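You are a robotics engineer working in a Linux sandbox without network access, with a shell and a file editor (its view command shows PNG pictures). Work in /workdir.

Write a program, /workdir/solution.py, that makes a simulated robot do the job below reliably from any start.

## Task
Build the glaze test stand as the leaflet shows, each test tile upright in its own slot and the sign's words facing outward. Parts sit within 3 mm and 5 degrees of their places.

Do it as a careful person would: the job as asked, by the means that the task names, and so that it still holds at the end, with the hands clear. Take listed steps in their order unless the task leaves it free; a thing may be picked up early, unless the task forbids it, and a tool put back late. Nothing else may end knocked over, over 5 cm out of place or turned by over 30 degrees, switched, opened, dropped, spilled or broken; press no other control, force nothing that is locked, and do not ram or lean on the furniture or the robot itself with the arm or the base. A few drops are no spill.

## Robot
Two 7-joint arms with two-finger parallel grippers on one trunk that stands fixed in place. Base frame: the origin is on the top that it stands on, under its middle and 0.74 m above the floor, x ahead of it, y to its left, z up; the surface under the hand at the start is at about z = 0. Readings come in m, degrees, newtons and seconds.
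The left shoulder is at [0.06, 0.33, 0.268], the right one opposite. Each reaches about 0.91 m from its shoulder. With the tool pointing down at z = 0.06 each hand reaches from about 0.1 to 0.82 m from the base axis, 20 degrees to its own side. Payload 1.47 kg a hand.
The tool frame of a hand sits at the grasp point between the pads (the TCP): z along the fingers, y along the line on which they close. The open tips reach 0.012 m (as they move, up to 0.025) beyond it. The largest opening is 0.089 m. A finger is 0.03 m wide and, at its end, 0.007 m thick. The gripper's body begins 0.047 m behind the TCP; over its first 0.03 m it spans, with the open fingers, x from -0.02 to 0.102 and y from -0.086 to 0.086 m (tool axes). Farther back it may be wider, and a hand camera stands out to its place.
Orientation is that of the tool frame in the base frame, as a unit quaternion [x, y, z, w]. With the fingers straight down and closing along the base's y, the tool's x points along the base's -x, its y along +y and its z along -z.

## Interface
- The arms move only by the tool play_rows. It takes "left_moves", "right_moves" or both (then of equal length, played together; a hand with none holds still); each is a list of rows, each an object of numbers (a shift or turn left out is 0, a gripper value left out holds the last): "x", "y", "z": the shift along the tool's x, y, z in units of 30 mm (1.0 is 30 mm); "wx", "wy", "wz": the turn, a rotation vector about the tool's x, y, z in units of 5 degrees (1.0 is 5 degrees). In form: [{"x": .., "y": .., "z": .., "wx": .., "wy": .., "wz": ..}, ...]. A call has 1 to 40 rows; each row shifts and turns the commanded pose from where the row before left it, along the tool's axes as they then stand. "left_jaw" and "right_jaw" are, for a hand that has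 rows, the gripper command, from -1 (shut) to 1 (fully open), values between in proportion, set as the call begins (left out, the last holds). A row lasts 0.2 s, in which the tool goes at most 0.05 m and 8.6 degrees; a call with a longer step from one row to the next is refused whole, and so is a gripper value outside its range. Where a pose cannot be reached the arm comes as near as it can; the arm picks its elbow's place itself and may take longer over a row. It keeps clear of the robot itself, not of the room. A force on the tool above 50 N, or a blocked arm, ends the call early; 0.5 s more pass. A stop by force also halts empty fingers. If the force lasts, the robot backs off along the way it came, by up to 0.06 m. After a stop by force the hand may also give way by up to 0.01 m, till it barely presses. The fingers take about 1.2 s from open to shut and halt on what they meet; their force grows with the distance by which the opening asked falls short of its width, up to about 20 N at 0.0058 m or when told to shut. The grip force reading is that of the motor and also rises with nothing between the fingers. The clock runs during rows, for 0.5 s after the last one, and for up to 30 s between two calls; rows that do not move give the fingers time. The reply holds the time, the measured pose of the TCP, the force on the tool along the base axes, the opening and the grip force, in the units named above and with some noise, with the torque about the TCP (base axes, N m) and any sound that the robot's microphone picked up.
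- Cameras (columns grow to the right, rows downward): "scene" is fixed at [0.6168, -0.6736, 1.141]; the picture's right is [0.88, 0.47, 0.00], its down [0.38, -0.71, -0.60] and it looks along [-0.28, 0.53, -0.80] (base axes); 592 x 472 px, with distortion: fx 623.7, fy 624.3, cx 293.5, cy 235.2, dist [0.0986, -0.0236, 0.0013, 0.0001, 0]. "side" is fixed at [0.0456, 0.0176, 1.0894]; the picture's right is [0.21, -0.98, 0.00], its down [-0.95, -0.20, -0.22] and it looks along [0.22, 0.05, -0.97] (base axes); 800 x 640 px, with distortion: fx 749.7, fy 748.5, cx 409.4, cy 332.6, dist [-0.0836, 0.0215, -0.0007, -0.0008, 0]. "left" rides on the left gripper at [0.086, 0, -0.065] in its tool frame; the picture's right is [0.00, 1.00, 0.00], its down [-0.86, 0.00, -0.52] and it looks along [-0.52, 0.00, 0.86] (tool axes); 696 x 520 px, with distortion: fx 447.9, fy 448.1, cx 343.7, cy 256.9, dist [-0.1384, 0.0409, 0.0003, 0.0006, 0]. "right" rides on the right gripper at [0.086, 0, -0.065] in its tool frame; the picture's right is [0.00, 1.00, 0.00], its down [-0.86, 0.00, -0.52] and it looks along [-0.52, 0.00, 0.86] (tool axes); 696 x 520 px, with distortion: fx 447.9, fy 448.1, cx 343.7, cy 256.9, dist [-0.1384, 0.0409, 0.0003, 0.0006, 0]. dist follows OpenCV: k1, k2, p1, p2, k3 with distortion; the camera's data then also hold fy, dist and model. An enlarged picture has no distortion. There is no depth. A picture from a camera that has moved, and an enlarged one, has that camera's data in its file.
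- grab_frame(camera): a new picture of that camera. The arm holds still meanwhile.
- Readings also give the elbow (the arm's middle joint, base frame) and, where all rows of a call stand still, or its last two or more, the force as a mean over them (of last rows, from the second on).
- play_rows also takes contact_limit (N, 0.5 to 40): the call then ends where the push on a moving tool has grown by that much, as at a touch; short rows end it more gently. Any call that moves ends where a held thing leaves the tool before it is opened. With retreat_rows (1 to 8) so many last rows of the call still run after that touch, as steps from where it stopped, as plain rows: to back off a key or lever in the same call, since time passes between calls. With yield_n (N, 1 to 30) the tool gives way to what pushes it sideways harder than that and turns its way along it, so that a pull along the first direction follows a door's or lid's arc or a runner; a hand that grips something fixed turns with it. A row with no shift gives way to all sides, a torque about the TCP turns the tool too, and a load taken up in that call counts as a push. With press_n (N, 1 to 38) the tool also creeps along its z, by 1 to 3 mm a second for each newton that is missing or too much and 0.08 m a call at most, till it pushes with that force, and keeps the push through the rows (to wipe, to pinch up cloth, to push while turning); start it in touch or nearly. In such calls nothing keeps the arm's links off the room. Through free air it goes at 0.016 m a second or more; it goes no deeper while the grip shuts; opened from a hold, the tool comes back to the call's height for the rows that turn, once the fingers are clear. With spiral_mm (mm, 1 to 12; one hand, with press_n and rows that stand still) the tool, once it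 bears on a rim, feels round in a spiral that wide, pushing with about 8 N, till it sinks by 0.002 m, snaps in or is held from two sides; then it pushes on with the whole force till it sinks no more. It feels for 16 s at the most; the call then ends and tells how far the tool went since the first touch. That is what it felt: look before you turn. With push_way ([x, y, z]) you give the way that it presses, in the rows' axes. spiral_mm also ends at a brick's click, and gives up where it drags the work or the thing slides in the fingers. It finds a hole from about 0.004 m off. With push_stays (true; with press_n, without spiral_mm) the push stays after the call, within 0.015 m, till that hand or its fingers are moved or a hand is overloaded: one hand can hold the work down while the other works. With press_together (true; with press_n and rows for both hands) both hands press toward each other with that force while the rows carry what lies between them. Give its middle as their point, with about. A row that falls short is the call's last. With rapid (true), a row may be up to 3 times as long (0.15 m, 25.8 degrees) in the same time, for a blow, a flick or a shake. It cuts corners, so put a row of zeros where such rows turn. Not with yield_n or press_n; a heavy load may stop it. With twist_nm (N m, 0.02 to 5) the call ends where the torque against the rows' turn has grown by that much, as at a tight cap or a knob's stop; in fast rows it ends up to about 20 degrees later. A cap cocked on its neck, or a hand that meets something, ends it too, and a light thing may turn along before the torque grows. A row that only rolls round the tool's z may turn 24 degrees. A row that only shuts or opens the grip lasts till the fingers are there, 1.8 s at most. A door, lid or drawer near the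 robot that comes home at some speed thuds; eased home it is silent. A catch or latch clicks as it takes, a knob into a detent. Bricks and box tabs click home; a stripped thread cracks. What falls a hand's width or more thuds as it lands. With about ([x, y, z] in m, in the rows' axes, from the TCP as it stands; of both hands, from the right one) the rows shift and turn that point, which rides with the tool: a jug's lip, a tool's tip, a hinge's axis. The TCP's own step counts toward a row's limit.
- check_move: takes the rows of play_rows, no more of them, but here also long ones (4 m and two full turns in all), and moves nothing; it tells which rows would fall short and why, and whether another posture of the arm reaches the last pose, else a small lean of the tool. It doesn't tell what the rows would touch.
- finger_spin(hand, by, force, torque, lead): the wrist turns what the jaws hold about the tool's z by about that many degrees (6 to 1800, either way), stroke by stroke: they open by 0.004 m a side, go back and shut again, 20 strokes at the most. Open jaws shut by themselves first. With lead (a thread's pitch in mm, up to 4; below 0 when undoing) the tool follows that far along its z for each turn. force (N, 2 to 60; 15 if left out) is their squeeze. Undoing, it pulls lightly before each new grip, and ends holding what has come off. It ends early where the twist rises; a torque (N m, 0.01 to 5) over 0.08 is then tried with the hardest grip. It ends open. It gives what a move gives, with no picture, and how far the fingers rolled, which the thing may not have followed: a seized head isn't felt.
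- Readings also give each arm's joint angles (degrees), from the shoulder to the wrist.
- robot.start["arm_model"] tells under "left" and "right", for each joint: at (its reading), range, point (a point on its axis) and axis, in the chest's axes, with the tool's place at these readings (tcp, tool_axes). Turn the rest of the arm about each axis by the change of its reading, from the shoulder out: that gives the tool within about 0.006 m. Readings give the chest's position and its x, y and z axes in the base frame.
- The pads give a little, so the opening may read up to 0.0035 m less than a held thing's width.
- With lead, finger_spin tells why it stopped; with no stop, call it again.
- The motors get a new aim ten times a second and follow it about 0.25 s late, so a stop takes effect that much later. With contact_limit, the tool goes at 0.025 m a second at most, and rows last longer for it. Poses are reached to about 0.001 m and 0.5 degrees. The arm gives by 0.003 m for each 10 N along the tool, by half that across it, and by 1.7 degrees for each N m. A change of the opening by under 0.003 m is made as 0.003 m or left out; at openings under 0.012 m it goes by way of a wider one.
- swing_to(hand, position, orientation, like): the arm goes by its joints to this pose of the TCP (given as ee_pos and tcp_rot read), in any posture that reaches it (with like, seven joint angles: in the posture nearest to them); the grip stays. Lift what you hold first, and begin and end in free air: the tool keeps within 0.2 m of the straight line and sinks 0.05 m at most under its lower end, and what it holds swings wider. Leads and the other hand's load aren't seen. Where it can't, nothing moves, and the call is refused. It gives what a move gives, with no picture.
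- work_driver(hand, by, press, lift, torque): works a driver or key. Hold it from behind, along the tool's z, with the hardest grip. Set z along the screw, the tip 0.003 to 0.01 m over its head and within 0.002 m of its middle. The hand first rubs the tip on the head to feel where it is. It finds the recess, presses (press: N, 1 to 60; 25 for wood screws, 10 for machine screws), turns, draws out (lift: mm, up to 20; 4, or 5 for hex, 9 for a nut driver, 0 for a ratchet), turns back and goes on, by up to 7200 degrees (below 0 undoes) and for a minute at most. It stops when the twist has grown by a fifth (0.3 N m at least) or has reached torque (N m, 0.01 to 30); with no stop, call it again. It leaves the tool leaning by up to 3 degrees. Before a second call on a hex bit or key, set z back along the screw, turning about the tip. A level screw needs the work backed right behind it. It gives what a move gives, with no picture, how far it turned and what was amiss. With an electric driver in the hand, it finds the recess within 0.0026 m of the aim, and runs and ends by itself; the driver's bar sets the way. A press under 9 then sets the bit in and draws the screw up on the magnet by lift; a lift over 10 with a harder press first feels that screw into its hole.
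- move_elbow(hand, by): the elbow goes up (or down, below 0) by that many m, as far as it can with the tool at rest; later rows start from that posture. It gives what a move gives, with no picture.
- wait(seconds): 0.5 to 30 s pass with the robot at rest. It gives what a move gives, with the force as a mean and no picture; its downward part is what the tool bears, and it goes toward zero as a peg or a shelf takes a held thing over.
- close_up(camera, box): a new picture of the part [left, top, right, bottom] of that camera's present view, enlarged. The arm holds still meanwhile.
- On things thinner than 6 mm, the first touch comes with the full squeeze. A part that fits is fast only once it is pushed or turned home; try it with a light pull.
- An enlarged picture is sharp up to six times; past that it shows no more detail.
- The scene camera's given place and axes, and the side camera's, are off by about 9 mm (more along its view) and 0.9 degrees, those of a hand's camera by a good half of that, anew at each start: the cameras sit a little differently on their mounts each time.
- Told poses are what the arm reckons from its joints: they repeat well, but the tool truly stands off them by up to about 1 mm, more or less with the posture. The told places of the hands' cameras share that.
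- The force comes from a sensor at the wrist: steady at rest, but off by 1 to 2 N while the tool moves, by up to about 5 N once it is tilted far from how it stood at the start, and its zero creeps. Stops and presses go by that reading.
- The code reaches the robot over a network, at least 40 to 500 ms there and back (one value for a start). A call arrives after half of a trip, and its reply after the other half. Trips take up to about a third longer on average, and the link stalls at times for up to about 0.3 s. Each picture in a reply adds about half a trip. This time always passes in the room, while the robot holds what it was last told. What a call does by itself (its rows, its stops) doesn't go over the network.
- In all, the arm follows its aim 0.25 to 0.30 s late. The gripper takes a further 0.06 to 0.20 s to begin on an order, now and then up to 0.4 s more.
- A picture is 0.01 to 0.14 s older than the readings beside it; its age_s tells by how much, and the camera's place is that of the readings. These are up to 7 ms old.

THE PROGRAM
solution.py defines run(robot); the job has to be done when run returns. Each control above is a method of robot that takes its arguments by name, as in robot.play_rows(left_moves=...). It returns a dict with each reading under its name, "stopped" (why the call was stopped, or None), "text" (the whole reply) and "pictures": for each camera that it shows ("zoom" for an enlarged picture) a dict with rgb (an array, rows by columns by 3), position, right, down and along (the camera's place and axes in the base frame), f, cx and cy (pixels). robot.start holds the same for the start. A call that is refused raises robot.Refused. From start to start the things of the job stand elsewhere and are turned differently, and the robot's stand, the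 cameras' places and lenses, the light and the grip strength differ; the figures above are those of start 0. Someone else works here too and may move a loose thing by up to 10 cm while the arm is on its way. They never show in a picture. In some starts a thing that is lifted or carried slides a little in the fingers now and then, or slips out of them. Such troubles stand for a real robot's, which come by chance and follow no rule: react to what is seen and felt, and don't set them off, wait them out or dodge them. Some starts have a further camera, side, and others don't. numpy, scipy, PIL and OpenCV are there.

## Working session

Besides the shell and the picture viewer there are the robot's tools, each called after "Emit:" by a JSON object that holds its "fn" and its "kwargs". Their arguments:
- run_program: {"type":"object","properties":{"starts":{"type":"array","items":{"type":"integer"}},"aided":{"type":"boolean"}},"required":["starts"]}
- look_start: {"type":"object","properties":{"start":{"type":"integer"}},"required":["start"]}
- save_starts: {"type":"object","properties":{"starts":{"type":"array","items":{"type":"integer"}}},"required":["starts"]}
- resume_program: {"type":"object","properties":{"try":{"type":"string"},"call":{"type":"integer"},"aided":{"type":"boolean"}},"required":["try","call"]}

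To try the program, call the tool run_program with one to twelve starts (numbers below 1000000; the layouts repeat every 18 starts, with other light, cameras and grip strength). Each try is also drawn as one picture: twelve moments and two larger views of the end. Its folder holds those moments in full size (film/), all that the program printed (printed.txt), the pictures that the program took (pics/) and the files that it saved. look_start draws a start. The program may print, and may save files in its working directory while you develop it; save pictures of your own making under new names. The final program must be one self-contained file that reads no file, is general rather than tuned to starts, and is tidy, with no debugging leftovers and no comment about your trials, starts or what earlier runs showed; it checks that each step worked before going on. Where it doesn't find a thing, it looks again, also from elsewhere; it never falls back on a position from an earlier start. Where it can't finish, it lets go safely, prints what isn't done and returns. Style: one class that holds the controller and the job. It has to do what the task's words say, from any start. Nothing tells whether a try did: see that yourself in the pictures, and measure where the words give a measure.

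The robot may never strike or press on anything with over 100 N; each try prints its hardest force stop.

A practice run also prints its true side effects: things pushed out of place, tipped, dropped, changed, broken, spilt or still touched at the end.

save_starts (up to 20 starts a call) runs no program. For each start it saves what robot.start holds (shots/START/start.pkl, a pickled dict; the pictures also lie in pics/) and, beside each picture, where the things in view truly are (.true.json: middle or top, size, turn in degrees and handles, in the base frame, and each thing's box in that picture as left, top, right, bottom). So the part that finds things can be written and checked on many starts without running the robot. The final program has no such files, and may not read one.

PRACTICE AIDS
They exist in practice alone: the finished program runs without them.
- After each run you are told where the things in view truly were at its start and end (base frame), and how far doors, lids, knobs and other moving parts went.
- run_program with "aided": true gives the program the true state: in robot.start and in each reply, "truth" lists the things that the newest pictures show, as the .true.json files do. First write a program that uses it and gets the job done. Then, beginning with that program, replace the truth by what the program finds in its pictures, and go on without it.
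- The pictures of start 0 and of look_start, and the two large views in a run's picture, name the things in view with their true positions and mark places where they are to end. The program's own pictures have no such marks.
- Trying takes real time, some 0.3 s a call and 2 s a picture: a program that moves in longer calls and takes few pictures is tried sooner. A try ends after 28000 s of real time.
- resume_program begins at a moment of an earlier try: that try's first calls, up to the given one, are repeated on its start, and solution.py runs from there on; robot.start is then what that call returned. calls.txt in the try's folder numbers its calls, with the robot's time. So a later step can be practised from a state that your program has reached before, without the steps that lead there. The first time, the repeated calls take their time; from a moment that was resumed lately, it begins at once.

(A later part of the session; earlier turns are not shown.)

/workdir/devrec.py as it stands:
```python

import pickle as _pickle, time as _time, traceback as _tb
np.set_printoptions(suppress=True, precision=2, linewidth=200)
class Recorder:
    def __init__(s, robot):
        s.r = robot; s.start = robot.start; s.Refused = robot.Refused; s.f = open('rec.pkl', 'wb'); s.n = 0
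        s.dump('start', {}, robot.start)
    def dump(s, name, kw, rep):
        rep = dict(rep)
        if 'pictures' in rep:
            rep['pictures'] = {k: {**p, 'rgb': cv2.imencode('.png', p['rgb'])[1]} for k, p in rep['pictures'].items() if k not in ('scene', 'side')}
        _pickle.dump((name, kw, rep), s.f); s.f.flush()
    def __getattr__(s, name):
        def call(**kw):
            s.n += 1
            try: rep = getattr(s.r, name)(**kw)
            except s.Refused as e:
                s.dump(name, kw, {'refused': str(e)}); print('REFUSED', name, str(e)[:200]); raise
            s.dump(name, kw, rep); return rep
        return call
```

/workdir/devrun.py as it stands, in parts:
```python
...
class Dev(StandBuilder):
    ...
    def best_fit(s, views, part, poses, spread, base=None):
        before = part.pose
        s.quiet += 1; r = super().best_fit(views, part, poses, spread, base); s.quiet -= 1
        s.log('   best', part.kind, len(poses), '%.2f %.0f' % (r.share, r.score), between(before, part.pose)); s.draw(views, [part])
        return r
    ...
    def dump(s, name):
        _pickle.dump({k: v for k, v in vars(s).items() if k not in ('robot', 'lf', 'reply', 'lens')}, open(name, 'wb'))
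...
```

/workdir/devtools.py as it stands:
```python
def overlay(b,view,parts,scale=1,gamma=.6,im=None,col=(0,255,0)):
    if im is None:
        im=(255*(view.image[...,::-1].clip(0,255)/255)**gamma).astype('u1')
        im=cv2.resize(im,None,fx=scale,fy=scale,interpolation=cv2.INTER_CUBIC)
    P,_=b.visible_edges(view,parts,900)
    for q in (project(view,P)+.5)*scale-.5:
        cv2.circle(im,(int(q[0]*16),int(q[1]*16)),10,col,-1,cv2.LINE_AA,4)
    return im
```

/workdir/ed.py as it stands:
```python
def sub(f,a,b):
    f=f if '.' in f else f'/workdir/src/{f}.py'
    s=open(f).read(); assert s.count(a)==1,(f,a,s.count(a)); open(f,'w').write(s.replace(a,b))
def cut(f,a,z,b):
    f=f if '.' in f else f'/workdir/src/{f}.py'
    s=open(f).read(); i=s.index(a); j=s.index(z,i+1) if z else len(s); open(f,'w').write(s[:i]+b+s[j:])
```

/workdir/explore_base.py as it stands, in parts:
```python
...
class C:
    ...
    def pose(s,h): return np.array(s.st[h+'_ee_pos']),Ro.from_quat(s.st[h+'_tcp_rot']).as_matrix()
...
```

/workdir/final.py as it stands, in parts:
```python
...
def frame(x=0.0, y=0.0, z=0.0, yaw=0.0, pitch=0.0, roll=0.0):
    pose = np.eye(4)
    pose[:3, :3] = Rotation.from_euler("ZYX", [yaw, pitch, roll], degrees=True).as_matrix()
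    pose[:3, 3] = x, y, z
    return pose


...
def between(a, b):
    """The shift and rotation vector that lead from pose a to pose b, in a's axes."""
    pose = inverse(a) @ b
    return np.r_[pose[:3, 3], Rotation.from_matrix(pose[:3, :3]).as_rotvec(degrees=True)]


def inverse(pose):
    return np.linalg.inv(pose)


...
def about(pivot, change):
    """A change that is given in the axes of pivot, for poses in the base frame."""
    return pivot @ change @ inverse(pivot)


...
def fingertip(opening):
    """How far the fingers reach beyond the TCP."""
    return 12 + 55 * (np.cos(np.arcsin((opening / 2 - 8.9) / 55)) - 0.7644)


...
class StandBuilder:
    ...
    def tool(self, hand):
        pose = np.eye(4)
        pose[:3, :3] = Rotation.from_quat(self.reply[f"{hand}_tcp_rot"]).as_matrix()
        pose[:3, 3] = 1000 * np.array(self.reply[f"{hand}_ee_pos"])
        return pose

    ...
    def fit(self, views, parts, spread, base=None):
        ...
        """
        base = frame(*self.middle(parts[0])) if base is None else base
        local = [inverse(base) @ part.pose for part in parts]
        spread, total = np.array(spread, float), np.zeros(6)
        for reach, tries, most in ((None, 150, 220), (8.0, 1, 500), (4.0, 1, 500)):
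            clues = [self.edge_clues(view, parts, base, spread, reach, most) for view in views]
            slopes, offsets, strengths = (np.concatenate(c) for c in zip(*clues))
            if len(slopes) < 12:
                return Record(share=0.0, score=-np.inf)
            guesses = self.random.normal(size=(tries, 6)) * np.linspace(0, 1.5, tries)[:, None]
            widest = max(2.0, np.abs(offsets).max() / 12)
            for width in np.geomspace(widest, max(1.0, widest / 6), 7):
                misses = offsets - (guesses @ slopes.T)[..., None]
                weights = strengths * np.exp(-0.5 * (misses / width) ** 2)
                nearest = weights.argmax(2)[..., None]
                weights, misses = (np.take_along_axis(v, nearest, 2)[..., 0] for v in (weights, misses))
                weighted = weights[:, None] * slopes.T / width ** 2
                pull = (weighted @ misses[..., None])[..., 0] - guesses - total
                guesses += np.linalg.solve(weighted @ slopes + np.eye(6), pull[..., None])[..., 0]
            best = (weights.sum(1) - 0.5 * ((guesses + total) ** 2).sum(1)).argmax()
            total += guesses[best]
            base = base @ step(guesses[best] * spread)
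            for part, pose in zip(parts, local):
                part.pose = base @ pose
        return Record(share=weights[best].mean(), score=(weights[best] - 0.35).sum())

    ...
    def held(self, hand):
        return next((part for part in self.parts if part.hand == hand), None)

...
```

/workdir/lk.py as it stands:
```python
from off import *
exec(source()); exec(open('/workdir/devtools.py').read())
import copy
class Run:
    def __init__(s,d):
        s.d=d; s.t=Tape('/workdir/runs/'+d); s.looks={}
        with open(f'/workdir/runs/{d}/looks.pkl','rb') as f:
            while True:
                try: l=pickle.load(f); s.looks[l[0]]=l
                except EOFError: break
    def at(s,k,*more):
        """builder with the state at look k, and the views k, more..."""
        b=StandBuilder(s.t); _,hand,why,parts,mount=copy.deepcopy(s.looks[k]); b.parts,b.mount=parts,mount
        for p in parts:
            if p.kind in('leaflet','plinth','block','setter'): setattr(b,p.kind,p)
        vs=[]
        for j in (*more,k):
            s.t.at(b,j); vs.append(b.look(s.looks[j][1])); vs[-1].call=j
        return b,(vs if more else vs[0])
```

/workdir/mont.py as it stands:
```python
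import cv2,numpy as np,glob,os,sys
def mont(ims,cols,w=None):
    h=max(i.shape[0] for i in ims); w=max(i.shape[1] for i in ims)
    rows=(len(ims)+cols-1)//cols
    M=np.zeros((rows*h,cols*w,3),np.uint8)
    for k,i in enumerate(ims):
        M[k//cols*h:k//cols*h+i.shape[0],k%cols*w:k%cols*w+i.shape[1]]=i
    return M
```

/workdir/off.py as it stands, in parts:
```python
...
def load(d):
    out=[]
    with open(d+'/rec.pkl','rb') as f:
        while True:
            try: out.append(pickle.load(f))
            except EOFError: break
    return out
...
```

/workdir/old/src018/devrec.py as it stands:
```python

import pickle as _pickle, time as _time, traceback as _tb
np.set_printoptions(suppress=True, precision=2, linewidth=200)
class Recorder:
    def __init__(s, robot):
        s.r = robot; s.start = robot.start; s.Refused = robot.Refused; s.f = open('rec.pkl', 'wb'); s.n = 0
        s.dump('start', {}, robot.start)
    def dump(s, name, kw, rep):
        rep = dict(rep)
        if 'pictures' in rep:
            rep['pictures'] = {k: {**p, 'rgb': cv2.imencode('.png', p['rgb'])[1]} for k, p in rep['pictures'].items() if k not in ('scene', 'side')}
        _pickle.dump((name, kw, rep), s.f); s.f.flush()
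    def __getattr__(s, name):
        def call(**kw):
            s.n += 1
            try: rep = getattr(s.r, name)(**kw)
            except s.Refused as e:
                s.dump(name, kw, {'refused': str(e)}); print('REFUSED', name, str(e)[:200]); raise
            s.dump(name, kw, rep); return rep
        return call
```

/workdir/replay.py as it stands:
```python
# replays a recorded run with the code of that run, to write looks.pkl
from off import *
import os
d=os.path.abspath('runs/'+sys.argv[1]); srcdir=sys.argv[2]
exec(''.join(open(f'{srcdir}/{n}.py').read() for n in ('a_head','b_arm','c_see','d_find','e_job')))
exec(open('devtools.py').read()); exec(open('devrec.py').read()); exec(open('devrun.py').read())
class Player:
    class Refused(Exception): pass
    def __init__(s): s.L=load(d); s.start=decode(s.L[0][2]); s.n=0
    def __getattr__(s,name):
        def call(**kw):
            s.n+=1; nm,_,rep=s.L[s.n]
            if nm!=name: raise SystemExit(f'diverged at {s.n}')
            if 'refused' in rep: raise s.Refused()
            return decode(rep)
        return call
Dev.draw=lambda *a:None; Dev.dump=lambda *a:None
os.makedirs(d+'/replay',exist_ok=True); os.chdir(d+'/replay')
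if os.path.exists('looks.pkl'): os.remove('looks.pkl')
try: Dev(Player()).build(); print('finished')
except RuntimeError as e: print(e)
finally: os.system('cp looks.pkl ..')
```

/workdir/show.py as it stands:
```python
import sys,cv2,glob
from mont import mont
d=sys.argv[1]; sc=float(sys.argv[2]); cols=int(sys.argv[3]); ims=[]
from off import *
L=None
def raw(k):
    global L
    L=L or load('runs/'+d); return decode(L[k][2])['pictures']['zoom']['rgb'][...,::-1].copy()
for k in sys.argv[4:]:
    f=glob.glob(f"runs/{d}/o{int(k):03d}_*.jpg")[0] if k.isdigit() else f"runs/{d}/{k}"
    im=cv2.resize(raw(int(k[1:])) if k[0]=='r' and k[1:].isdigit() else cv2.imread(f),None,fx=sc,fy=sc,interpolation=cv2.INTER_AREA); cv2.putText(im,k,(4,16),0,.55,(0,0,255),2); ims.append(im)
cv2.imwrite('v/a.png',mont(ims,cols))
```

```bash
cd /workdir; for s in 2 3 4 6 8 11 13 14; do grep -B1 "RESULT.*\(seated\|loose\)" runs/018_start$s/log.txt | grep -v "^--" | awk -v s=$s '$3=="fit" {l=$1" "$4" "$6" "$7; $1=$2=$3=$4=$5=$6=$7=""; m=$0} $3=="RESULT" {print s, l, m, $NF}'; done | sort -k4,4n | awk '{c[$3]++; if (c[$3]<=7) print}' | sort -k3,3 -s
```

```text
13 [133 rail 0.82 65        [-0.06 -0.45 -0.51 -1.1 0.04 0.6 ] seated
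4 [131 rail 0.86 68        [ 0.63 -0.17 -1.1 0.39 -0.17 -0.13] seated
13 [115 rail 0.88 73        [ 0.75 -0.01 -0.39 0.07 0.01 0.09] seated
8 [109 rail 0.89 72        [-0.53 0.61 -0.36 -0.17 0.02 0.24] seated
13 [97 rail 0.90 76        [ 0.37 0.69 -0.38 0.24 -0.28 -0.05] seated
4 [113 rail 0.90 73        [ 0.31 0.21 -0.5 0.26 -0.23 0.15] seated
8 [137 rail 0.90 73        [-0.56 -0.22 -0.39 -0.21 -0.11 0.08] seated
13 [79 side 0.71 54        [ 0.14 -0.22 -0.1 0.18 0.25 0.18] seated
14 [73 side 0.71 53        [-0.43 0.52 -1.19 0.1 0.32 0.5 ] seated
4 [77 side 0.72 55        [-0.1 0.1 -0.36 0.26 0.27 0.17] seated
8 [71 side 0.72 54        [-0.3 -0.13 0.12 0.11 0.1 0.26] seated
11 [73 side 0.75 60        [0.2 0.06 0. 0.2 0.22 0.04] seated
13 [59 side 0.77 62        [-0.42 -1.16 -0.69 -0.17 0.21 -0.42] seated
6 [55 side 0.77 62        [ 0.42 -0.1 -0.22 0.08 0.23 -0.02] seated
13 [406 sign 0.76 24        [-0.34 -0.01 0.18 0.94 0.88 0.37] seated
8 [631 sign 0.81 26        [ 0.68 1.01 -1.06 0.45 -0.28 0.32] seated
4 [717 sign 0.82 27        [ 0.1 1.56 -1.22 0.4 -0.17 -0.14] seated
14 [321 sign 0.83 26        [-0.02 1.32 -2.13 0.63 -0.31 -0.7 ] seated
11 [408 sign 0.87 31        [ 0.34 0.92 -1.02 0.23 -0.16 0.14] seated
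6 [895 sign 0.87 29        [ 0.35 -1.48 -0.91 -0.18 0.12 0.01] seated
3 [653 sign 0.88 30        [ 0.1 1. -1.48 0.44 -0.15 -0.08] seated
4 [660 tile 0.52 9        [-2.79 -1.52 -0.48 -0.98 6.22 -0.27] loose
3 [364 tile 0.53 9        [-0.6 -1.12 -1.44 -0.18 1.11 -0.05] seated
6 [561 tile 0.54 10        [-1.4 -1.09 -2.89 -0.59 1.52 -0.18] loose
13 [170 tile 0.70 19        [ 0.4 -0.93 0.78 -0.76 -1.11 -0.16] seated
4 [171 tile 0.74 21        [-1.07 0.02 0.47 -0.62 0.84 0.58] seated
3 [192 tile 0.75 22        [ 0.32 -0.09 0.52 -0.21 -0.62 0.29] seated
13 [208 tile 0.76 23        [ 0. -0.71 1.18 -0.49 0.11 0.11] seated
```

```bash
cd /workdir; L(){ awk -v a=$2 -v b=$3 '{n=substr($1,2)+0; if (n>=a && n<=b) print}' runs/$1/log.txt | cut -c1-${4:-170}; }; L 018_start3 94 104; echo; L 018_start3 192 199; echo; L 018_start2 886 891; echo; L 018_start2 316 357 | grep -v "fit "; grep -n "find leaflet\|find rail" runs/018_start3/log.txt | head
```

```text
[95 228s]    fit rail 1 0.95 71 [0.24 2.26 0.   0.   0.   0.01]
[95 228s]    fit rail 1 0.95 71 [ 0.  0.  0.  0.  0. -0.]
[97 232s]    fit rail 1 0.89 61 [ 0.06 -0.17  0.    0.    0.    0.  ]
[97 232s]    fit rail 1 0.89 61 [-0. -0.  0.  0.  0. -0.]
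[99 237s]   jaw 0 28.1 [0.0, 0.0, 0.1] [-25.6 -23.6  50.6 169.6  32.2  52.6  -6.7]
[100 239s] HELD rail ('place', 'plinth', 'left', 28, array([ -0.  , -10.31,  31.5 ]), 22, 3.0, 3.0) 0.0s
[102 246s]   STOP left  [ -90.7    -0.94 -199.29   -1.97    0.07   -1.13] [0.4, -0.2, -0.4] None [ 58.2  45.6  24.1  26.2 -25.5 130.6 -23.1]
[102 246s] RESULT rail held
[102 246s] HELD rail ('place', 'plinth', 'left', 28, array([ -0.  , -10.31,  31.5 ]), 22, 3.0, 3.0) 0.0s
[104 248s]    best rail 1 0.11 -25 [-0.09 -0.37  0.39 -0.97 -0.01 -0.13]
[104 248s]    best rail 9 0.48 4 [  0.13 -18.66  -5.41 -47.91  -0.03   0.08]
[104 248s]    fit plinth 4 0.84 87 [-0.04 -0.88  0.    0.    0.    0.3 ]
[104 248s]    fit plinth 4 0.84 87 [-0. -0.  0.  0.  0.  0.]
[104 248s]   measure True [-11.62 -17.82  49.66 -48.1   -0.21   0.08]
[104 248s] RESULT rail held
[104 248s] HELD rail ('hand_over', '', 'left', 28, array([ -0.12, -21.8 ,  30.94]), 21, 3.0, 2.48) 1.4s

[192 466s]    fit plinth 7 0.65 64 [ 0.36  0.23  0.    0.    0.   -0.21]
[192 466s]    fit tile 1 0.75 22 [ 0.32 -0.09  0.52 -0.21 -0.62  0.29]
[192 466s] RESULT pink tile seated
[192 466s] DONE pink tile
[192 466s] PLAN black tile ('place', 'rail', 'right', 34, array([12.91,  0.  , 61.61]), 32, 3.0, 2.36) 0.4s
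[194 474s]    fit setter 8 0.89 131 [ 0.05 -0.05  0.    0.    0.    0.06]
[194 474s]    fit tile 1 0.91 27 [-0.06 -0.01  0.    0.    0.   -0.17]
[195 477s]   STOP right  [-2.48 -1.08 -4.98 -0.04 -0.1   0.2 ] [0.0, 0.9, 1.3] None [ -6.  -34.2  10.4 170.7  -7.8  72.5 -20.9]
[195 477s] PLAN black tile ('place', 'rail', 'right', 34, array([12.91,  0.  , 61.61]), 32, 3.0, 0.96) 0.5s
[197 479s]    fit setter 8 0.89 128 [ 0.19 -0.05  0.    0.    0.    0.02]
[197 479s]    fit tile 1 0.91 27 [ 0.08 -0.03  0.    0.    0.   -0.23]
[198 483s]   STOP right  [-2.46 -0.51 -4.64 -0.08 -0.07 -0.11] [-0.3, 1.0, 1.6] None [ -6.7 -34.   10.9 170.7  -7.6  72.3 -21.4]
[198 483s] PLAN black tile ('place', 'rail', 'right', 8, array([  0.  , -13.11,  61.93]), 32, 3.0, 0.41) 0.9s

[887 1960s]    fit plinth 10 0.43 19 [ 0.66 -1.15  0.    0.    0.    0.64]
[887 1960s]    fit tile 1 0.72 21 [-1.31  0.96  1.5   2.88  2.64  0.37]
[889 1962s]    fit plinth 10 0.46 22 [ 0.22 -0.25  0.    0.    0.   -0.02]
[889 1962s]    fit tile 1 0.89 29 [ 1.94 -1.33  0.44  0.6  -0.5  -0.54]
[889 1962s] RESULT yellow tile seated
[889 1962s] DONE yellow tile
[889 1962s] PLAN sign ('place', 'plinth', 'right', 6, array([ 0.  , 19.77, 49.47]), 22, 3.0, 2.06) 0.5s
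[890 1965s]   STOP right  [-52.39  17.67 -30.27  -8.07  -2.39  20.86] [-1.0, -0.3, -0.5] None [-72.9 -25.5 140.  106.8  26.6  35.8 -16.9]
[890 1965s] PLAN sign ('place', 'plinth', 'right', 6, array([ 0.  , 19.77, 49.47]), 22, 3.0, 0.96) 0.8s
[891 1967s]   STOP right  [  52.64  -17.86  -30.47   -3.33   11.35 -158.63] [-1.0, -0.3, -0.6] None [-72.9 -25.5 139.9 106.9  26.6  35.8 -16.8]
[891 1967s] PLAN sign ('place', 'plinth', 'right', 6, array([ 0.  , 19.77, 49.47]), 22, 3.0, 0.26) 0.7s

[316 696s] LAID green tile [180.3   78.98   0.14]
[322 708s]    best tile 20 0.68 37 [  10.26  -34.91   16.37    4.59  114.45 -107.98]
[328 739s]    best tile 2 0.47 13 [ 0.91 -6.11 -3.14 -2.18  0.62  0.02]
[328 739s] SEARCH green tile True [307.72  84.26  79.66] up [-0.32 -0.95  0.06] read True 18s
[328 739s] PLAN green tile ('hand_over', '', 'left', 8, array([  0.  , -24.32,  13.14]), 20, 0.9, -0.92) 3.2s
[333 755s]   STOP left stopped in row [ 0.23 -0.23 -1.29 -0.02 -0.07  0.3 ] [0.2, -0.2, 0.2] 4 
[334 756s]   jaw 0 0.0 [0.1, 0.0, 0.1] [ -2.4 -29.3  60.7 159.4   9.5  33.2 -40.7]
[335 758s]   jaw 16 15.6 [-1.2, -0.2, 0.5] [ -2.3 -29.3  60.6 159.4   9.5  33.2 -40.7]
[336 760s] PLAN green tile ('lay_down', '', 'left', 8, array([  0.  , -24.32,  50.14]), 20, 2.6, 1.33) 2.6s
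[342 772s]   jaw 0 0.0 [0.2, -0.2, -0.1] [-10.1 -25.2  70.  152.8   5.8  34.6 -34.4]
[343 773s]   jaw 16 16.0 [0.1, -0.3, -0.1] [-10.1 -25.2  70.  152.8   5.8  34.6 -34.4]
[344 775s] PLAN green tile ('lay_down', '', 'right', 8, array([  0.  , -24.32,  50.14]), 20, 2.4, 1.05) 1.7s
[351 796s]   jaw 0 0.0 [-0.7, -0.2, -0.4] [  8.6   4.5  51.3 141.3 -38.9  23.9   2.6]
[352 797s]   jaw 16 16.0 [-0.8, -0.2, -0.3] [  8.6   4.5  51.3 141.3 -39.   23.9   2.6]
[353 799s] PLAN green tile ('hand_over', '', 'right', 8, array([  0.  , -24.32,  13.14]), 20, 0.8, -1.94) 2.4s
[357 806s] GAVEUP green tile
[357 806s] PLAN white tile ('place', 'rail', 'right', 34, array([ 0.  ,  0.  , 57.36]), 0, 3.0, 3.0) 0.0s
4:[18 33s] find rail False [0. 0. 0.] -0.0
5:[18 33s] find rail False [0. 0. 0.] -0.0
6:[18 33s] find rail False [0. 0. 0.] -0.0
7:[21 57s] find rail True [319.59 313.72   0.  ] 86.6
8:[21 57s] find rail True [204.97 258.03  -0.  ] 89.5
9:[21 57s] find rail True [391.84 415.71   0.  ] 113.0
```

```bash
cd /workdir; cat /tmp/rp1.txt /tmp/rp2.txt; python3 show.py 018_start2 0.7 3 318 320 322 324 326 328 2>&1 | tail -1; python3 -c "
import pickle;s=pickle.load(open('shots/0/start.pkl','rb'));print(s['arm_model']['left']['range'],s['arm_model']['right']['range'])"
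```

```text
finished
finished
[[-175.0, 175.0], [-116.0, 118.0], [-175.0, 175.0], [-3.0, 181.0], [-175.0, 175.0], [-95.0, 178.0], [-175.0, 175.0]] [[-175.0, 175.0], [-116.0, 118.0], [-175.0, 175.0], [-3.0, 181.0], [-175.0, 175.0], [-95.0, 178.0], [-175.0, 175.0]]
```

View /workdir/v/a.png

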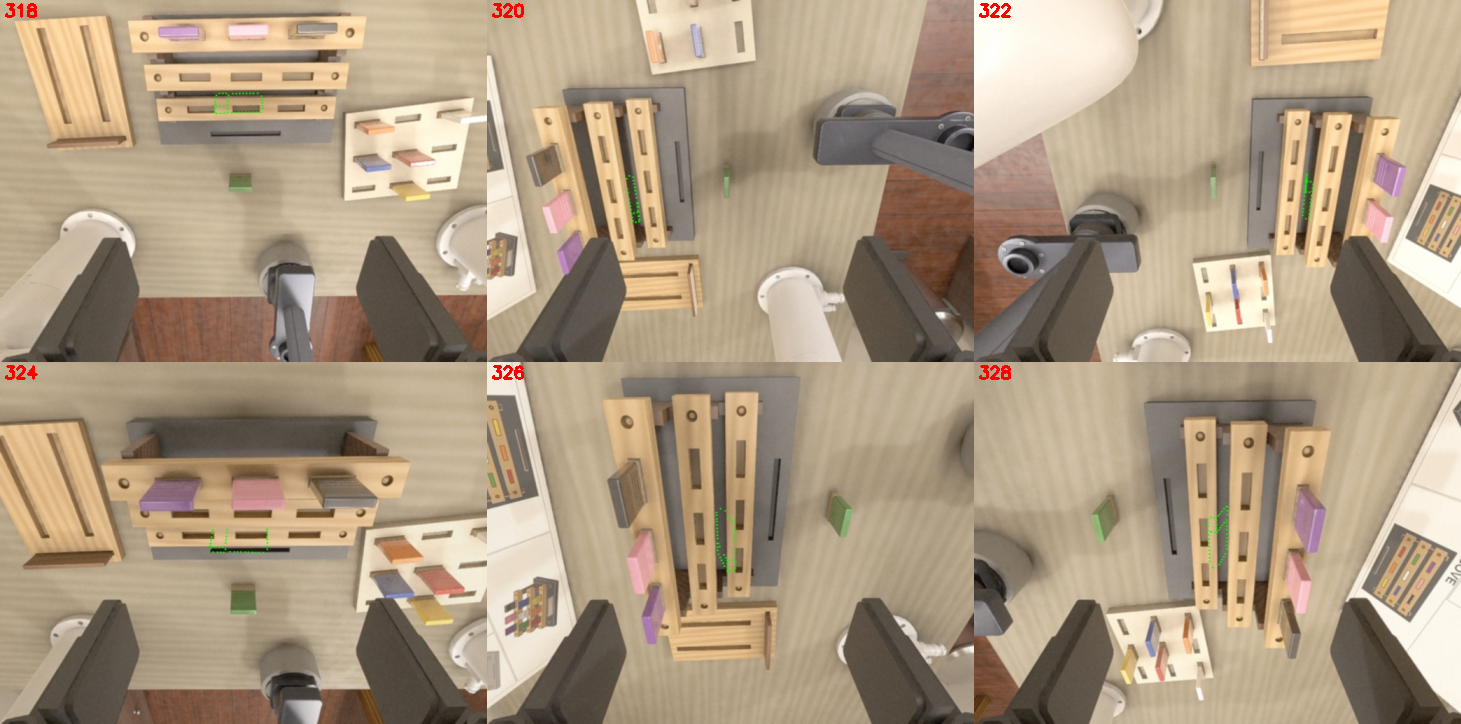

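```bash
cd /workdir; python3 - <<'E'
from ed import *
sub('c_see',"return Record(share=0.0, score=-np.inf)","return Record(share=0.0, score=-np.inf, count=0)")
sub('c_see',"score=(weights[best] - 0.35).sum())","score=(weights[best] - 0.35).sum(), count=len(slopes))")
E
cat > t_grip.py <<'E'
from lk import *
rows=[]
for d in sys.argv[1:]:
    R=Run(d); last=None
    for k,l in R.looks.items():
        why=l[2]
        if why[0] not in('measure','place'): continue
        b,v=R.at(k); part=b.held(l[1])
        pads=v.tool@frame(z=fingertip(part.width)-9); held=part.pose
        kept=b.best_fit([v],part,[held],(0.7,.3,.3,.2,.3,.2),pads)
        mid=b.best_fit([v],part,[held],(2.5,.3,3,.2,4,.3),pads)
        fits=[b.best_fit([v],part,[about(pads,frame(pitch=p))@held],(2.5,.3,3,.2,4,.3),pads) for p in range(-40,41,10)]
        D=lambda f:between(pads,f.pose@inverse(held)@pads)[[0,2,4]]
        rows.append((d,k,part.kind,why[0],part.pose[2,3],[(f.share,f.count,*D(f)) for f in [kept,mid]+fits]))
pickle.dump(rows,open('/tmp/grip_%s.pkl'%sys.argv[1],'wb'))
E
sleep 420; cat /tmp/rp1.txt /tmp/rp2.txt; ls runs/018_*/looks.pkl
```

```text
finished
finished
not in place: green tile, white tile, blue tile, orange tile, sign
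finished
not in place: blue tile
runs/018_start11/looks.pkl
runs/018_start13/looks.pkl
runs/018_start14/looks.pkl
runs/018_start2/looks.pkl
runs/018_start3/looks.pkl
```

```bash
cd /workdir; export OMP_NUM_THREADS=1 OPENBLAS_NUM_THREADS=1; while pgrep -f replay.py >/dev/null; do sleep 5; done; cat /tmp/rp1.txt /tmp/rp2.txt; (timeout 500 python3 t_grip.py 018_start11 018_start13 018_start14 018_start4 & timeout 500 python3 t_grip.py 018_start3 018_start6 018_start8; wait); ls /tmp/grip*
```

```text
finished
finished
not in place: green tile, white tile, blue tile, orange tile, sign
not in place: red tile, orange tile
finished
not in place: blue tile
not in place: white tile, blue tile
not in place: green tile, white tile, blue tile
/tmp/grip_018_start11.pkl
/tmp/grip_018_start3.pkl
```

```bash
cd /workdir; cat > t_grip2.py <<'E'
import pickle,glob,numpy as np
np.set_printoptions(suppress=True,precision=2,linewidth=200)
R=sum((pickle.load(open(f,'rb')) for f in glob.glob('/tmp/grip_*')),[])
for kind in('side','rail','tile','sign'):
  for why in('measure','place'):
    A=[r for r in R if r[2]==kind and r[3]==why]; K=np.array([r[5][0] for r in A]); M=np.array([r[5][1] for r in A])
    vis=K[:,1]>0
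    print(kind,why,len(A),'hidden',(~vis).sum(),'kept share pct',np.percentile(K[vis,0],[0,10,50,100]),'count',np.percentile(K[vis,1],[0,10,50,100]),'mid-kept',np.percentile((M-K)[vis,0],[50,90,100]))
for r in R:
    F=np.array(r[5]); k=F[0]
    ok=F[1:,1]>=20
    if k[1]==0 or not ok.any(): continue
    b=F[1:][ok][F[1:][ok][:,0].argmax()]
    if b[0]>k[0]+.08 or k[0]<.6: print(r[0][9:],r[1],r[2],r[3][:4],'z%.0f'%r[4],'kept %.2f n%d'%(k[0],k[1]),'| mid %.2f n%d %.1f %.1f %.1f'%tuple(F[1]),'| best %.2f n%d %.1f %.1f %.1f'%tuple(b))
E
python3 t_grip2.py
```

```text
side measure 40 hidden 0 kept share pct [0.68 0.71 0.79 0.9 ] count [54. 55. 63. 63.] mid-kept [0.   0.02 0.06]
side place 14 hidden 0 kept share pct [0.73 0.74 0.79 0.88] count [49.  51.8 58.  58. ] mid-kept [0.   0.01 0.02]
rail measure 48 hidden 0 kept share pct [0.14 0.77 0.84 0.97] count [ 93.  99. 104. 118.] mid-kept [0.  0.  0.4]
rail place 21 hidden 0 kept share pct [0.78 0.82 0.88 0.97] count [ 94.  99. 104. 116.] mid-kept [0. 0. 0.]
tile measure 291 hidden 69 kept share pct [0.19 0.59 0.88 0.98] count [30. 48. 53. 70.] mid-kept [0.   0.27 0.62]
tile place 65 hidden 0 kept share pct [0.46 0.73 0.9  0.97] count [20. 20. 35. 62.] mid-kept [0.01 0.07 0.47]
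sign measure 51 hidden 0 kept share pct [0.47 0.6  0.83 0.94] count [33. 39. 47. 70.] mid-kept [0.01 0.08 0.28]
sign place 18 hidden 0 kept share pct [0.54 0.61 0.81 0.93] count [31.  33.  41.5 57. ] mid-kept [0.03 0.18 0.32]
11 121 rail meas z154 kept 0.48 n94 | mid 0.87 n98 0.7 3.5 -0.0 | best 0.87 n98 0.7 3.5 -0.1
11 158 tile meas z157 kept 0.56 n55 | mid 0.88 n56 1.1 2.4 -0.3 | best 0.88 n56 1.1 2.4 -0.3
11 196 tile meas z129 kept 0.65 n52 | mid 0.94 n56 0.6 2.2 0.0 | best 0.94 n56 0.6 2.2 0.0
11 254 tile meas z94 kept 0.39 n48 | mid 0.95 n58 1.1 4.1 0.1 | best 0.95 n58 1.1 4.1 0.1
11 290 tile meas z95 kept 0.35 n48 | mid 0.97 n55 1.1 2.3 -0.1 | best 0.97 n55 1.1 2.3 -0.1
11 318 sign meas z73 kept 0.54 n69 | mid 0.52 n68 1.9 2.8 -6.8 | best 0.83 n47 1.4 0.8 -17.7
11 326 sign meas z73 kept 0.79 n54 | mid 0.90 n45 -1.1 -0.7 -3.7 | best 0.90 n45 -1.1 -0.7 -3.8
11 330 sign plac z32 kept 0.64 n33 | mid 0.79 n48 0.2 -3.9 2.3 | best 0.79 n48 0.2 -3.9 2.3
11 339 sign plac z24 kept 0.79 n41 | mid 0.87 n39 -0.7 3.3 0.1 | best 0.89 n29 -1.8 -0.7 -5.1
11 343 sign meas z80 kept 0.57 n70 | mid 0.63 n70 -0.2 1.2 -0.2 | best 0.82 n60 3.3 -2.1 -17.7
11 374 sign plac z34 kept 0.56 n33 | mid 0.75 n33 1.4 -1.2 1.2 | best 0.81 n42 -1.1 -1.2 6.8
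13 162 tile meas z158 kept 0.34 n50 | mid 0.77 n57 1.0 2.6 -0.5 | best 0.78 n58 1.1 2.6 -0.6
13 180 tile meas z157 kept 0.43 n51 | mid 0.80 n62 -0.7 5.5 1.1 | best 0.83 n30 3.3 2.1 -36.3
13 276 tile meas z63 kept 0.70 n55 | mid 0.90 n56 0.2 2.0 0.2 | best 0.90 n56 0.2 2.0 0.2
13 278 tile meas z63 kept 0.84 n60 | mid 0.92 n56 0.2 0.7 -1.3 | best 0.92 n57 0.2 0.7 -1.3
13 294 tile meas z105 kept 0.45 n54 | mid 0.90 n64 1.1 7.4 0.3 | best 0.90 n64 1.1 7.4 0.3
13 296 tile meas z65 kept 0.73 n65 | mid 0.90 n63 1.8 1.0 -3.5 | best 0.90 n63 1.9 1.0 -3.5
13 298 tile meas z63 kept 0.72 n65 | mid 0.88 n65 1.4 0.7 -2.4 | best 0.90 n62 1.8 1.2 -3.5
13 300 tile plac z47 kept 0.74 n46 | mid 0.95 n46 0.9 0.2 -1.8 | best 0.95 n46 0.9 0.2 -1.8
13 383 sign meas z44 kept 0.81 n47 | mid 0.89 n47 -0.6 -1.0 -2.2 | best 0.89 n47 -0.6 -1.0 -2.2
13 385 sign meas z43 kept 0.81 n47 | mid 0.89 n47 -0.6 -1.3 -2.1 | best 0.90 n47 -0.6 -1.3 -2.1
13 397 sign meas z42 kept 0.81 n47 | mid 0.89 n47 -0.7 -1.0 -2.3 | best 0.90 n43 2.8 -2.9 -3.3
13 401 sign plac z33 kept 0.68 n33 | mid 0.85 n33 0.3 1.0 3.5 | best 0.85 n33 0.3 1.0 3.5
14 234 tile meas z126 kept 0.54 n54 | mid 0.87 n59 -0.2 2.9 0.6 | best 0.87 n59 -0.2 2.9 0.6
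14 252 tile meas z108 kept 0.42 n51 | mid 0.92 n62 0.7 5.6 -0.6 | best 0.92 n62 0.7 5.6 -0.6
14 254 tile meas z64 kept 0.73 n66 | mid 0.92 n58 1.7 0.8 -3.1 | best 0.92 n58 1.7 0.8 -3.1
14 316 sign plac z-8 kept 0.80 n52 | mid 0.83 n55 0.7 0.6 3.1 | best 0.88 n42 -2.9 1.3 -4.9
4 203 tile meas z128 kept 0.59 n58 | mid 0.70 n51 0.4 -3.5 -3.0 | best 0.78 n54 3.2 -1.3 -9.1
4 245 tile meas z127 kept 0.36 n53 | mid 0.89 n56 0.3 4.4 0.2 | best 0.89 n56 0.2 4.4 0.2
4 600 tile meas z63 kept 0.33 n30 | mid 0.61 n30 0.8 0.9 3.2 | best 0.82 n58 2.1 0.5 38.2
4 604 tile meas z95 kept 0.59 n53 | mid 0.94 n58 -0.9 4.7 -1.4 | best 0.94 n58 -0.9 4.7 -1.4
4 608 tile meas z63 kept 0.65 n30 | mid 0.67 n42 -0.5 -3.8 9.0 | best 0.92 n48 -2.7 -1.4 35.1
4 610 tile plac z45 kept 0.48 n20 | mid 0.96 n20 0.3 0.1 2.5 | best 0.96 n20 0.3 0.1 2.5
4 614 tile meas z95 kept 0.79 n57 | mid 0.89 n61 -0.9 1.0 1.6 | best 0.89 n61 -1.0 1.1 1.6
4 618 tile meas z63 kept 0.65 n30 | mid 0.66 n43 0.2 -5.1 6.1 | best 0.80 n50 -5.1 -1.7 36.6
4 622 tile plac z46 kept 0.78 n20 | mid 0.96 n20 -0.4 -0.3 -1.5 | best 0.96 n20 0.3 -0.7 -2.1
4 626 tile meas z103 kept 0.72 n56 | mid 0.91 n58 1.2 1.6 -2.8 | best 0.91 n58 1.2 1.6 -2.8
4 630 tile meas z57 kept 0.65 n30 | mid 0.66 n43 -0.0 -4.8 6.2 | best 0.89 n59 -3.3 -2.2 33.2
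4 634 tile plac z47 kept 0.79 n20 | mid 0.96 n20 -0.4 -0.3 -1.5 | best 0.96 n20 0.3 -0.7 -2.0
4 638 tile meas z101 kept 0.72 n59 | mid 0.91 n57 0.7 0.9 -1.7 | best 0.91 n57 0.7 0.9 -1.7
4 642 tile meas z62 kept 0.68 n30 | mid 0.66 n43 -0.4 -4.0 6.8 | best 0.81 n58 -4.0 -0.5 34.9
4 648 tile meas z103 kept 0.67 n56 | mid 0.90 n59 -1.5 1.7 2.8 | best 0.90 n58 -1.5 1.8 2.9
4 652 tile meas z59 kept 0.71 n30 | mid 0.69 n42 0.2 -4.5 6.6 | best 0.90 n60 -2.1 1.4 30.7
4 712 sign plac z-3 kept 0.80 n44 | mid 0.84 n46 1.3 0.1 3.5 | best 0.89 n26 5.1 4.1 -40.6
3 104 rail meas z113 kept 0.14 n104 | mid 0.14 n105 -3.4 -1.7 0.8 | best 0.48 n31 7.1 5.5 47.9
3 121 rail meas z136 kept 0.56 n100 | mid 0.93 n110 -1.0 4.4 -4.1 | best 0.93 n110 -1.0 4.4 -4.1
3 182 tile meas z153 kept 0.48 n52 | mid 0.76 n54 0.9 1.8 0.1 | best 0.76 n54 0.9 1.8 0.1
3 211 tile meas z126 kept 0.67 n58 | mid 0.90 n57 -0.8 3.2 -6.2 | best 0.90 n57 -0.8 3.2 -6.2
3 213 tile plac z117 kept 0.73 n62 | mid 0.89 n53 -1.6 3.0 -4.1 | best 0.90 n52 -0.7 3.0 -6.1
3 216 tile meas z155 kept 0.65 n54 | mid 0.78 n51 0.1 1.6 -4.0 | best 0.85 n51 -0.5 2.9 -6.3
3 254 tile meas z129 kept 0.57 n53 | mid 0.86 n55 1.3 1.3 -0.4 | best 0.88 n54 1.4 1.3 -0.5
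3 354 tile meas z123 kept 0.38 n53 | mid 0.88 n54 0.7 2.5 -0.4 | best 0.88 n54 0.7 2.5 -0.4
3 358 tile meas z90 kept 0.66 n42 | mid 0.66 n42 -0.3 0.3 -0.0 | best 0.82 n43 2.3 2.0 23.3
3 360 tile plac z76 kept 0.59 n30 | mid 0.62 n33 3.4 -1.9 5.1 | best 0.91 n36 2.9 1.2 21.4
6 400 tile meas z95 kept 0.60 n30 | mid 0.70 n40 -0.9 -2.8 6.4 | best 0.74 n56 0.5 1.0 31.0
6 402 tile meas z93 kept 0.59 n30 | mid 0.71 n40 -1.7 -3.3 5.3 | best 0.78 n55 -0.4 0.9 29.8
6 404 tile plac z75 kept 0.64 n20 | mid 0.64 n28 -1.2 -3.5 4.7 | best 0.90 n41 1.1 -0.5 26.9
6 408 tile meas z134 kept 0.71 n49 | mid 0.88 n53 -1.0 1.4 2.4 | best 0.89 n53 -1.1 1.4 2.5
6 549 tile meas z92 kept 0.57 n31 | mid 0.84 n30 4.5 0.9 -0.1 | best 0.87 n40 4.8 -0.3 26.0
6 551 tile meas z89 kept 0.53 n37 | mid 0.60 n43 2.6 3.4 3.4 | best 0.87 n45 1.5 0.2 30.7
6 553 tile meas z87 kept 0.66 n39 | mid 0.55 n36 3.0 4.1 5.2 | best 0.82 n30 1.6 4.5 -30.9
6 555 tile plac z71 kept 0.46 n27 | mid 0.56 n34 2.0 -0.1 8.1 | best 0.80 n35 2.6 1.2 23.3
6 651 tile meas z86 kept 0.70 n40 | mid 0.61 n47 -0.5 0.4 11.3 | best 0.84 n30 0.7 4.2 -34.3
6 653 tile plac z78 kept 0.56 n36 | mid 0.45 n55 4.3 2.4 5.4 | best 0.82 n21 1.5 2.0 -5.7
6 657 tile meas z127 kept 0.50 n45 | mid 0.47 n47 0.5 1.6 9.4 | best 0.82 n59 1.9 2.5 22.4
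6 667 tile meas z129 kept 0.70 n49 | mid 0.85 n54 -1.0 1.3 2.5 | best 0.86 n55 -1.6 1.9 3.0
6 767 sign plac z-12 kept 0.70 n33 | mid 0.79 n33 -1.1 1.3 0.3 | best 0.79 n33 -1.1 1.3 0.3
6 853 sign meas z82 kept 0.47 n70 | mid 0.44 n55 -4.2 -2.8 4.3 | best 0.77 n20 -0.5 -0.6 41.8
6 855 sign meas z44 kept 0.60 n67 | mid 0.75 n59 2.6 4.8 0.2 | best 0.75 n59 2.6 4.8 0.2
6 857 sign meas z43 kept 0.60 n67 | mid 0.76 n59 2.7 5.2 0.5 | best 0.76 n59 2.7 5.2 0.5
6 859 sign plac z39 kept 0.54 n57 | mid 0.86 n48 3.4 2.0 -1.9 | best 0.86 n48 3.4 2.0 -1.9
6 863 sign meas z82 kept 0.60 n67 | mid 0.88 n66 3.2 6.7 -0.4 | best 0.88 n66 3.2 6.7 -0.4
6 890 sign plac z-2 kept 0.78 n57 | mid 0.81 n54 1.2 0.4 2.1 | best 0.91 n46 -2.7 1.3 -5.1
8 190 tile meas z157 kept 0.49 n56 | mid 0.80 n60 -0.4 3.6 -0.3 | best 0.80 n60 -0.4 3.6 -0.3
8 208 tile meas z127 kept 0.57 n63 | mid 0.90 n68 1.6 6.3 0.1 | best 0.90 n68 1.6 6.3 0.1
8 282 tile meas z121 kept 0.34 n52 | mid 0.75 n56 1.7 4.1 0.2 | best 0.77 n56 1.8 4.0 0.1
8 288 tile meas z130 kept 0.19 n30 | mid 0.61 n32 1.0 0.4 6.7 | best 0.76 n65 -0.6 0.2 36.0
8 347 tile meas z120 kept 0.33 n51 | mid 0.82 n55 0.2 3.8 -0.1 | best 0.82 n55 0.2 3.8 -0.1
8 563 tile meas z98 kept 0.47 n61 | mid 0.90 n65 0.3 5.7 2.2 | best 0.90 n65 0.2 5.8 2.4
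8 565 tile meas z63 kept 0.81 n70 | mid 0.91 n70 1.8 -0.8 -2.4 | best 0.91 n70 1.8 -0.8 -2.4
8 583 tile meas z95 kept 0.60 n54 | mid 0.93 n56 1.2 2.1 0.2 | best 0.93 n56 1.2 2.1 0.2
```

```bash
cd /workdir; L(){ awk -v a=$2 -v b=$3 '{n=substr($1,2)+0; if (n>=a && n<=b) print}' runs/$1/log.txt | cut -c1-${4:-170}; }; L 018_start6 765 803; python3 -c "
from lk import *
R=Run('018_start6'); print([(k,l[2][0]) for k,l in R.looks.items() if 765<k<856])"
```

```text
[765 1851s]    best sign 1 0.79 22 [ 0.15 -0.55 -0.13 -0.19  0.11  0.14]
[765 1851s]    fit block 1 0.83 52 [-0.1   0.07  0.    0.    0.    0.06]
[765 1851s]   measure True [-0.16 -0.58 12.35 -0.3   0.47  0.08]
[767 1855s]    best sign 9 0.79 14 [ 0.05 -1.45 -0.53  0.34  0.   -0.01]
[768 1857s]   jaw 13 12.8 [1.9, 0.9, -1.4] [-49.5  26.5  55.7 130.5 -17.7  76.1  18.2]
[772 1862s]    fit block 1 0.84 50 [-0.32  0.    0.    0.    0.   -0.06]
[772 1862s]    fit sign 1 0.58 14 [-1.55  0.89 -2.2   0.63 -0.24 -0.45]
[775 1865s]    fit block 1 0.90 35 [-0.16 -0.16  0.    0.    0.    0.13]
[775 1865s]    fit sign 1 0.93 35 [ 1.3   2.09 -2.29 -0.86 -0.71 -0.69]
[775 1865s] RESULT sign loose
[781 1878s]    best sign 20 0.69 39 [-75.04  79.11  14.19 -71.21  67.04 -71.69]
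[787 1909s]    best sign 2 0.69 36 [ -1.15   0.49  37.16 179.19  -0.27   1.74]
[787 1909s]    fit sign 1 0.62 28 [ 0.04 -0.03  0.    0.    0.   -0.09]
[787 1909s] SEARCH sign True [300.81 305.81  37.13] up [-0. -0. -1.] read False 19s
[787 1909s] PLAN sign ('hand_over', '', 'left', 6, array([  0.  , -15.94, -13.85]), 32, 3.0, -2.96) 2.3s
[789 1916s]    fit sign 1 0.72 11 [-0.66  0.13  0.   -0.   -0.   -0.08]
[789 1916s]    fit sign 1 0.72 11 [-0.    0.02 -0.    0.    0.    0.  ]
[791 1919s]    fit sign 1 0.63 17 [ 0.05  0.35 -0.    0.    0.    0.05]
[791 1919s]    fit sign 1 0.63 17 [ 0.  0. -0.  0.  0.  0.]
[793 1924s]   jaw 0 5.9 [1.7, 1.0, -1.7] [-79.6 -21.4  85.9 148.2  20.9  69.  -17.1]
[798 1935s]    fit sign 1 0.83 19 [ 0.18  0.39 12.37  0.01 -1.6  -1.83]
[799 1939s] SHOWN sign False
[802 1950s]    fit sign 1 0.58 9 [ 1.52  0.98  0.65  0.02  0.39 -0.01]
[803 1954s] SHOWN sign False
[(767, 'place'), (772, 'check_seated'), (775, 'check_seated'), (777, 'search'), (779, 'search'), (781, 'search'), (783, 'search'), (785, 'search'), (787, 'search'), (789, 'confirm'), (791, 'confirm'), (798, 'show'), (802, 'show'), (806, 'show'), (810, 'show'), (814, 'show'), (818, 'show'), (822, 'show'), (826, 'show'), (830, 'show'), (834, 'show'), (838, 'show'), (842, 'show'), (846, 'show'), (850, 'show'), (853, 'measure'), (855, 'measure')]
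```

```bash
cd /workdir; python3 show.py 018_start6 0.7 3 772 775 787 798 802 850 2>&1 | tail -1
```

```text
(no output)
```

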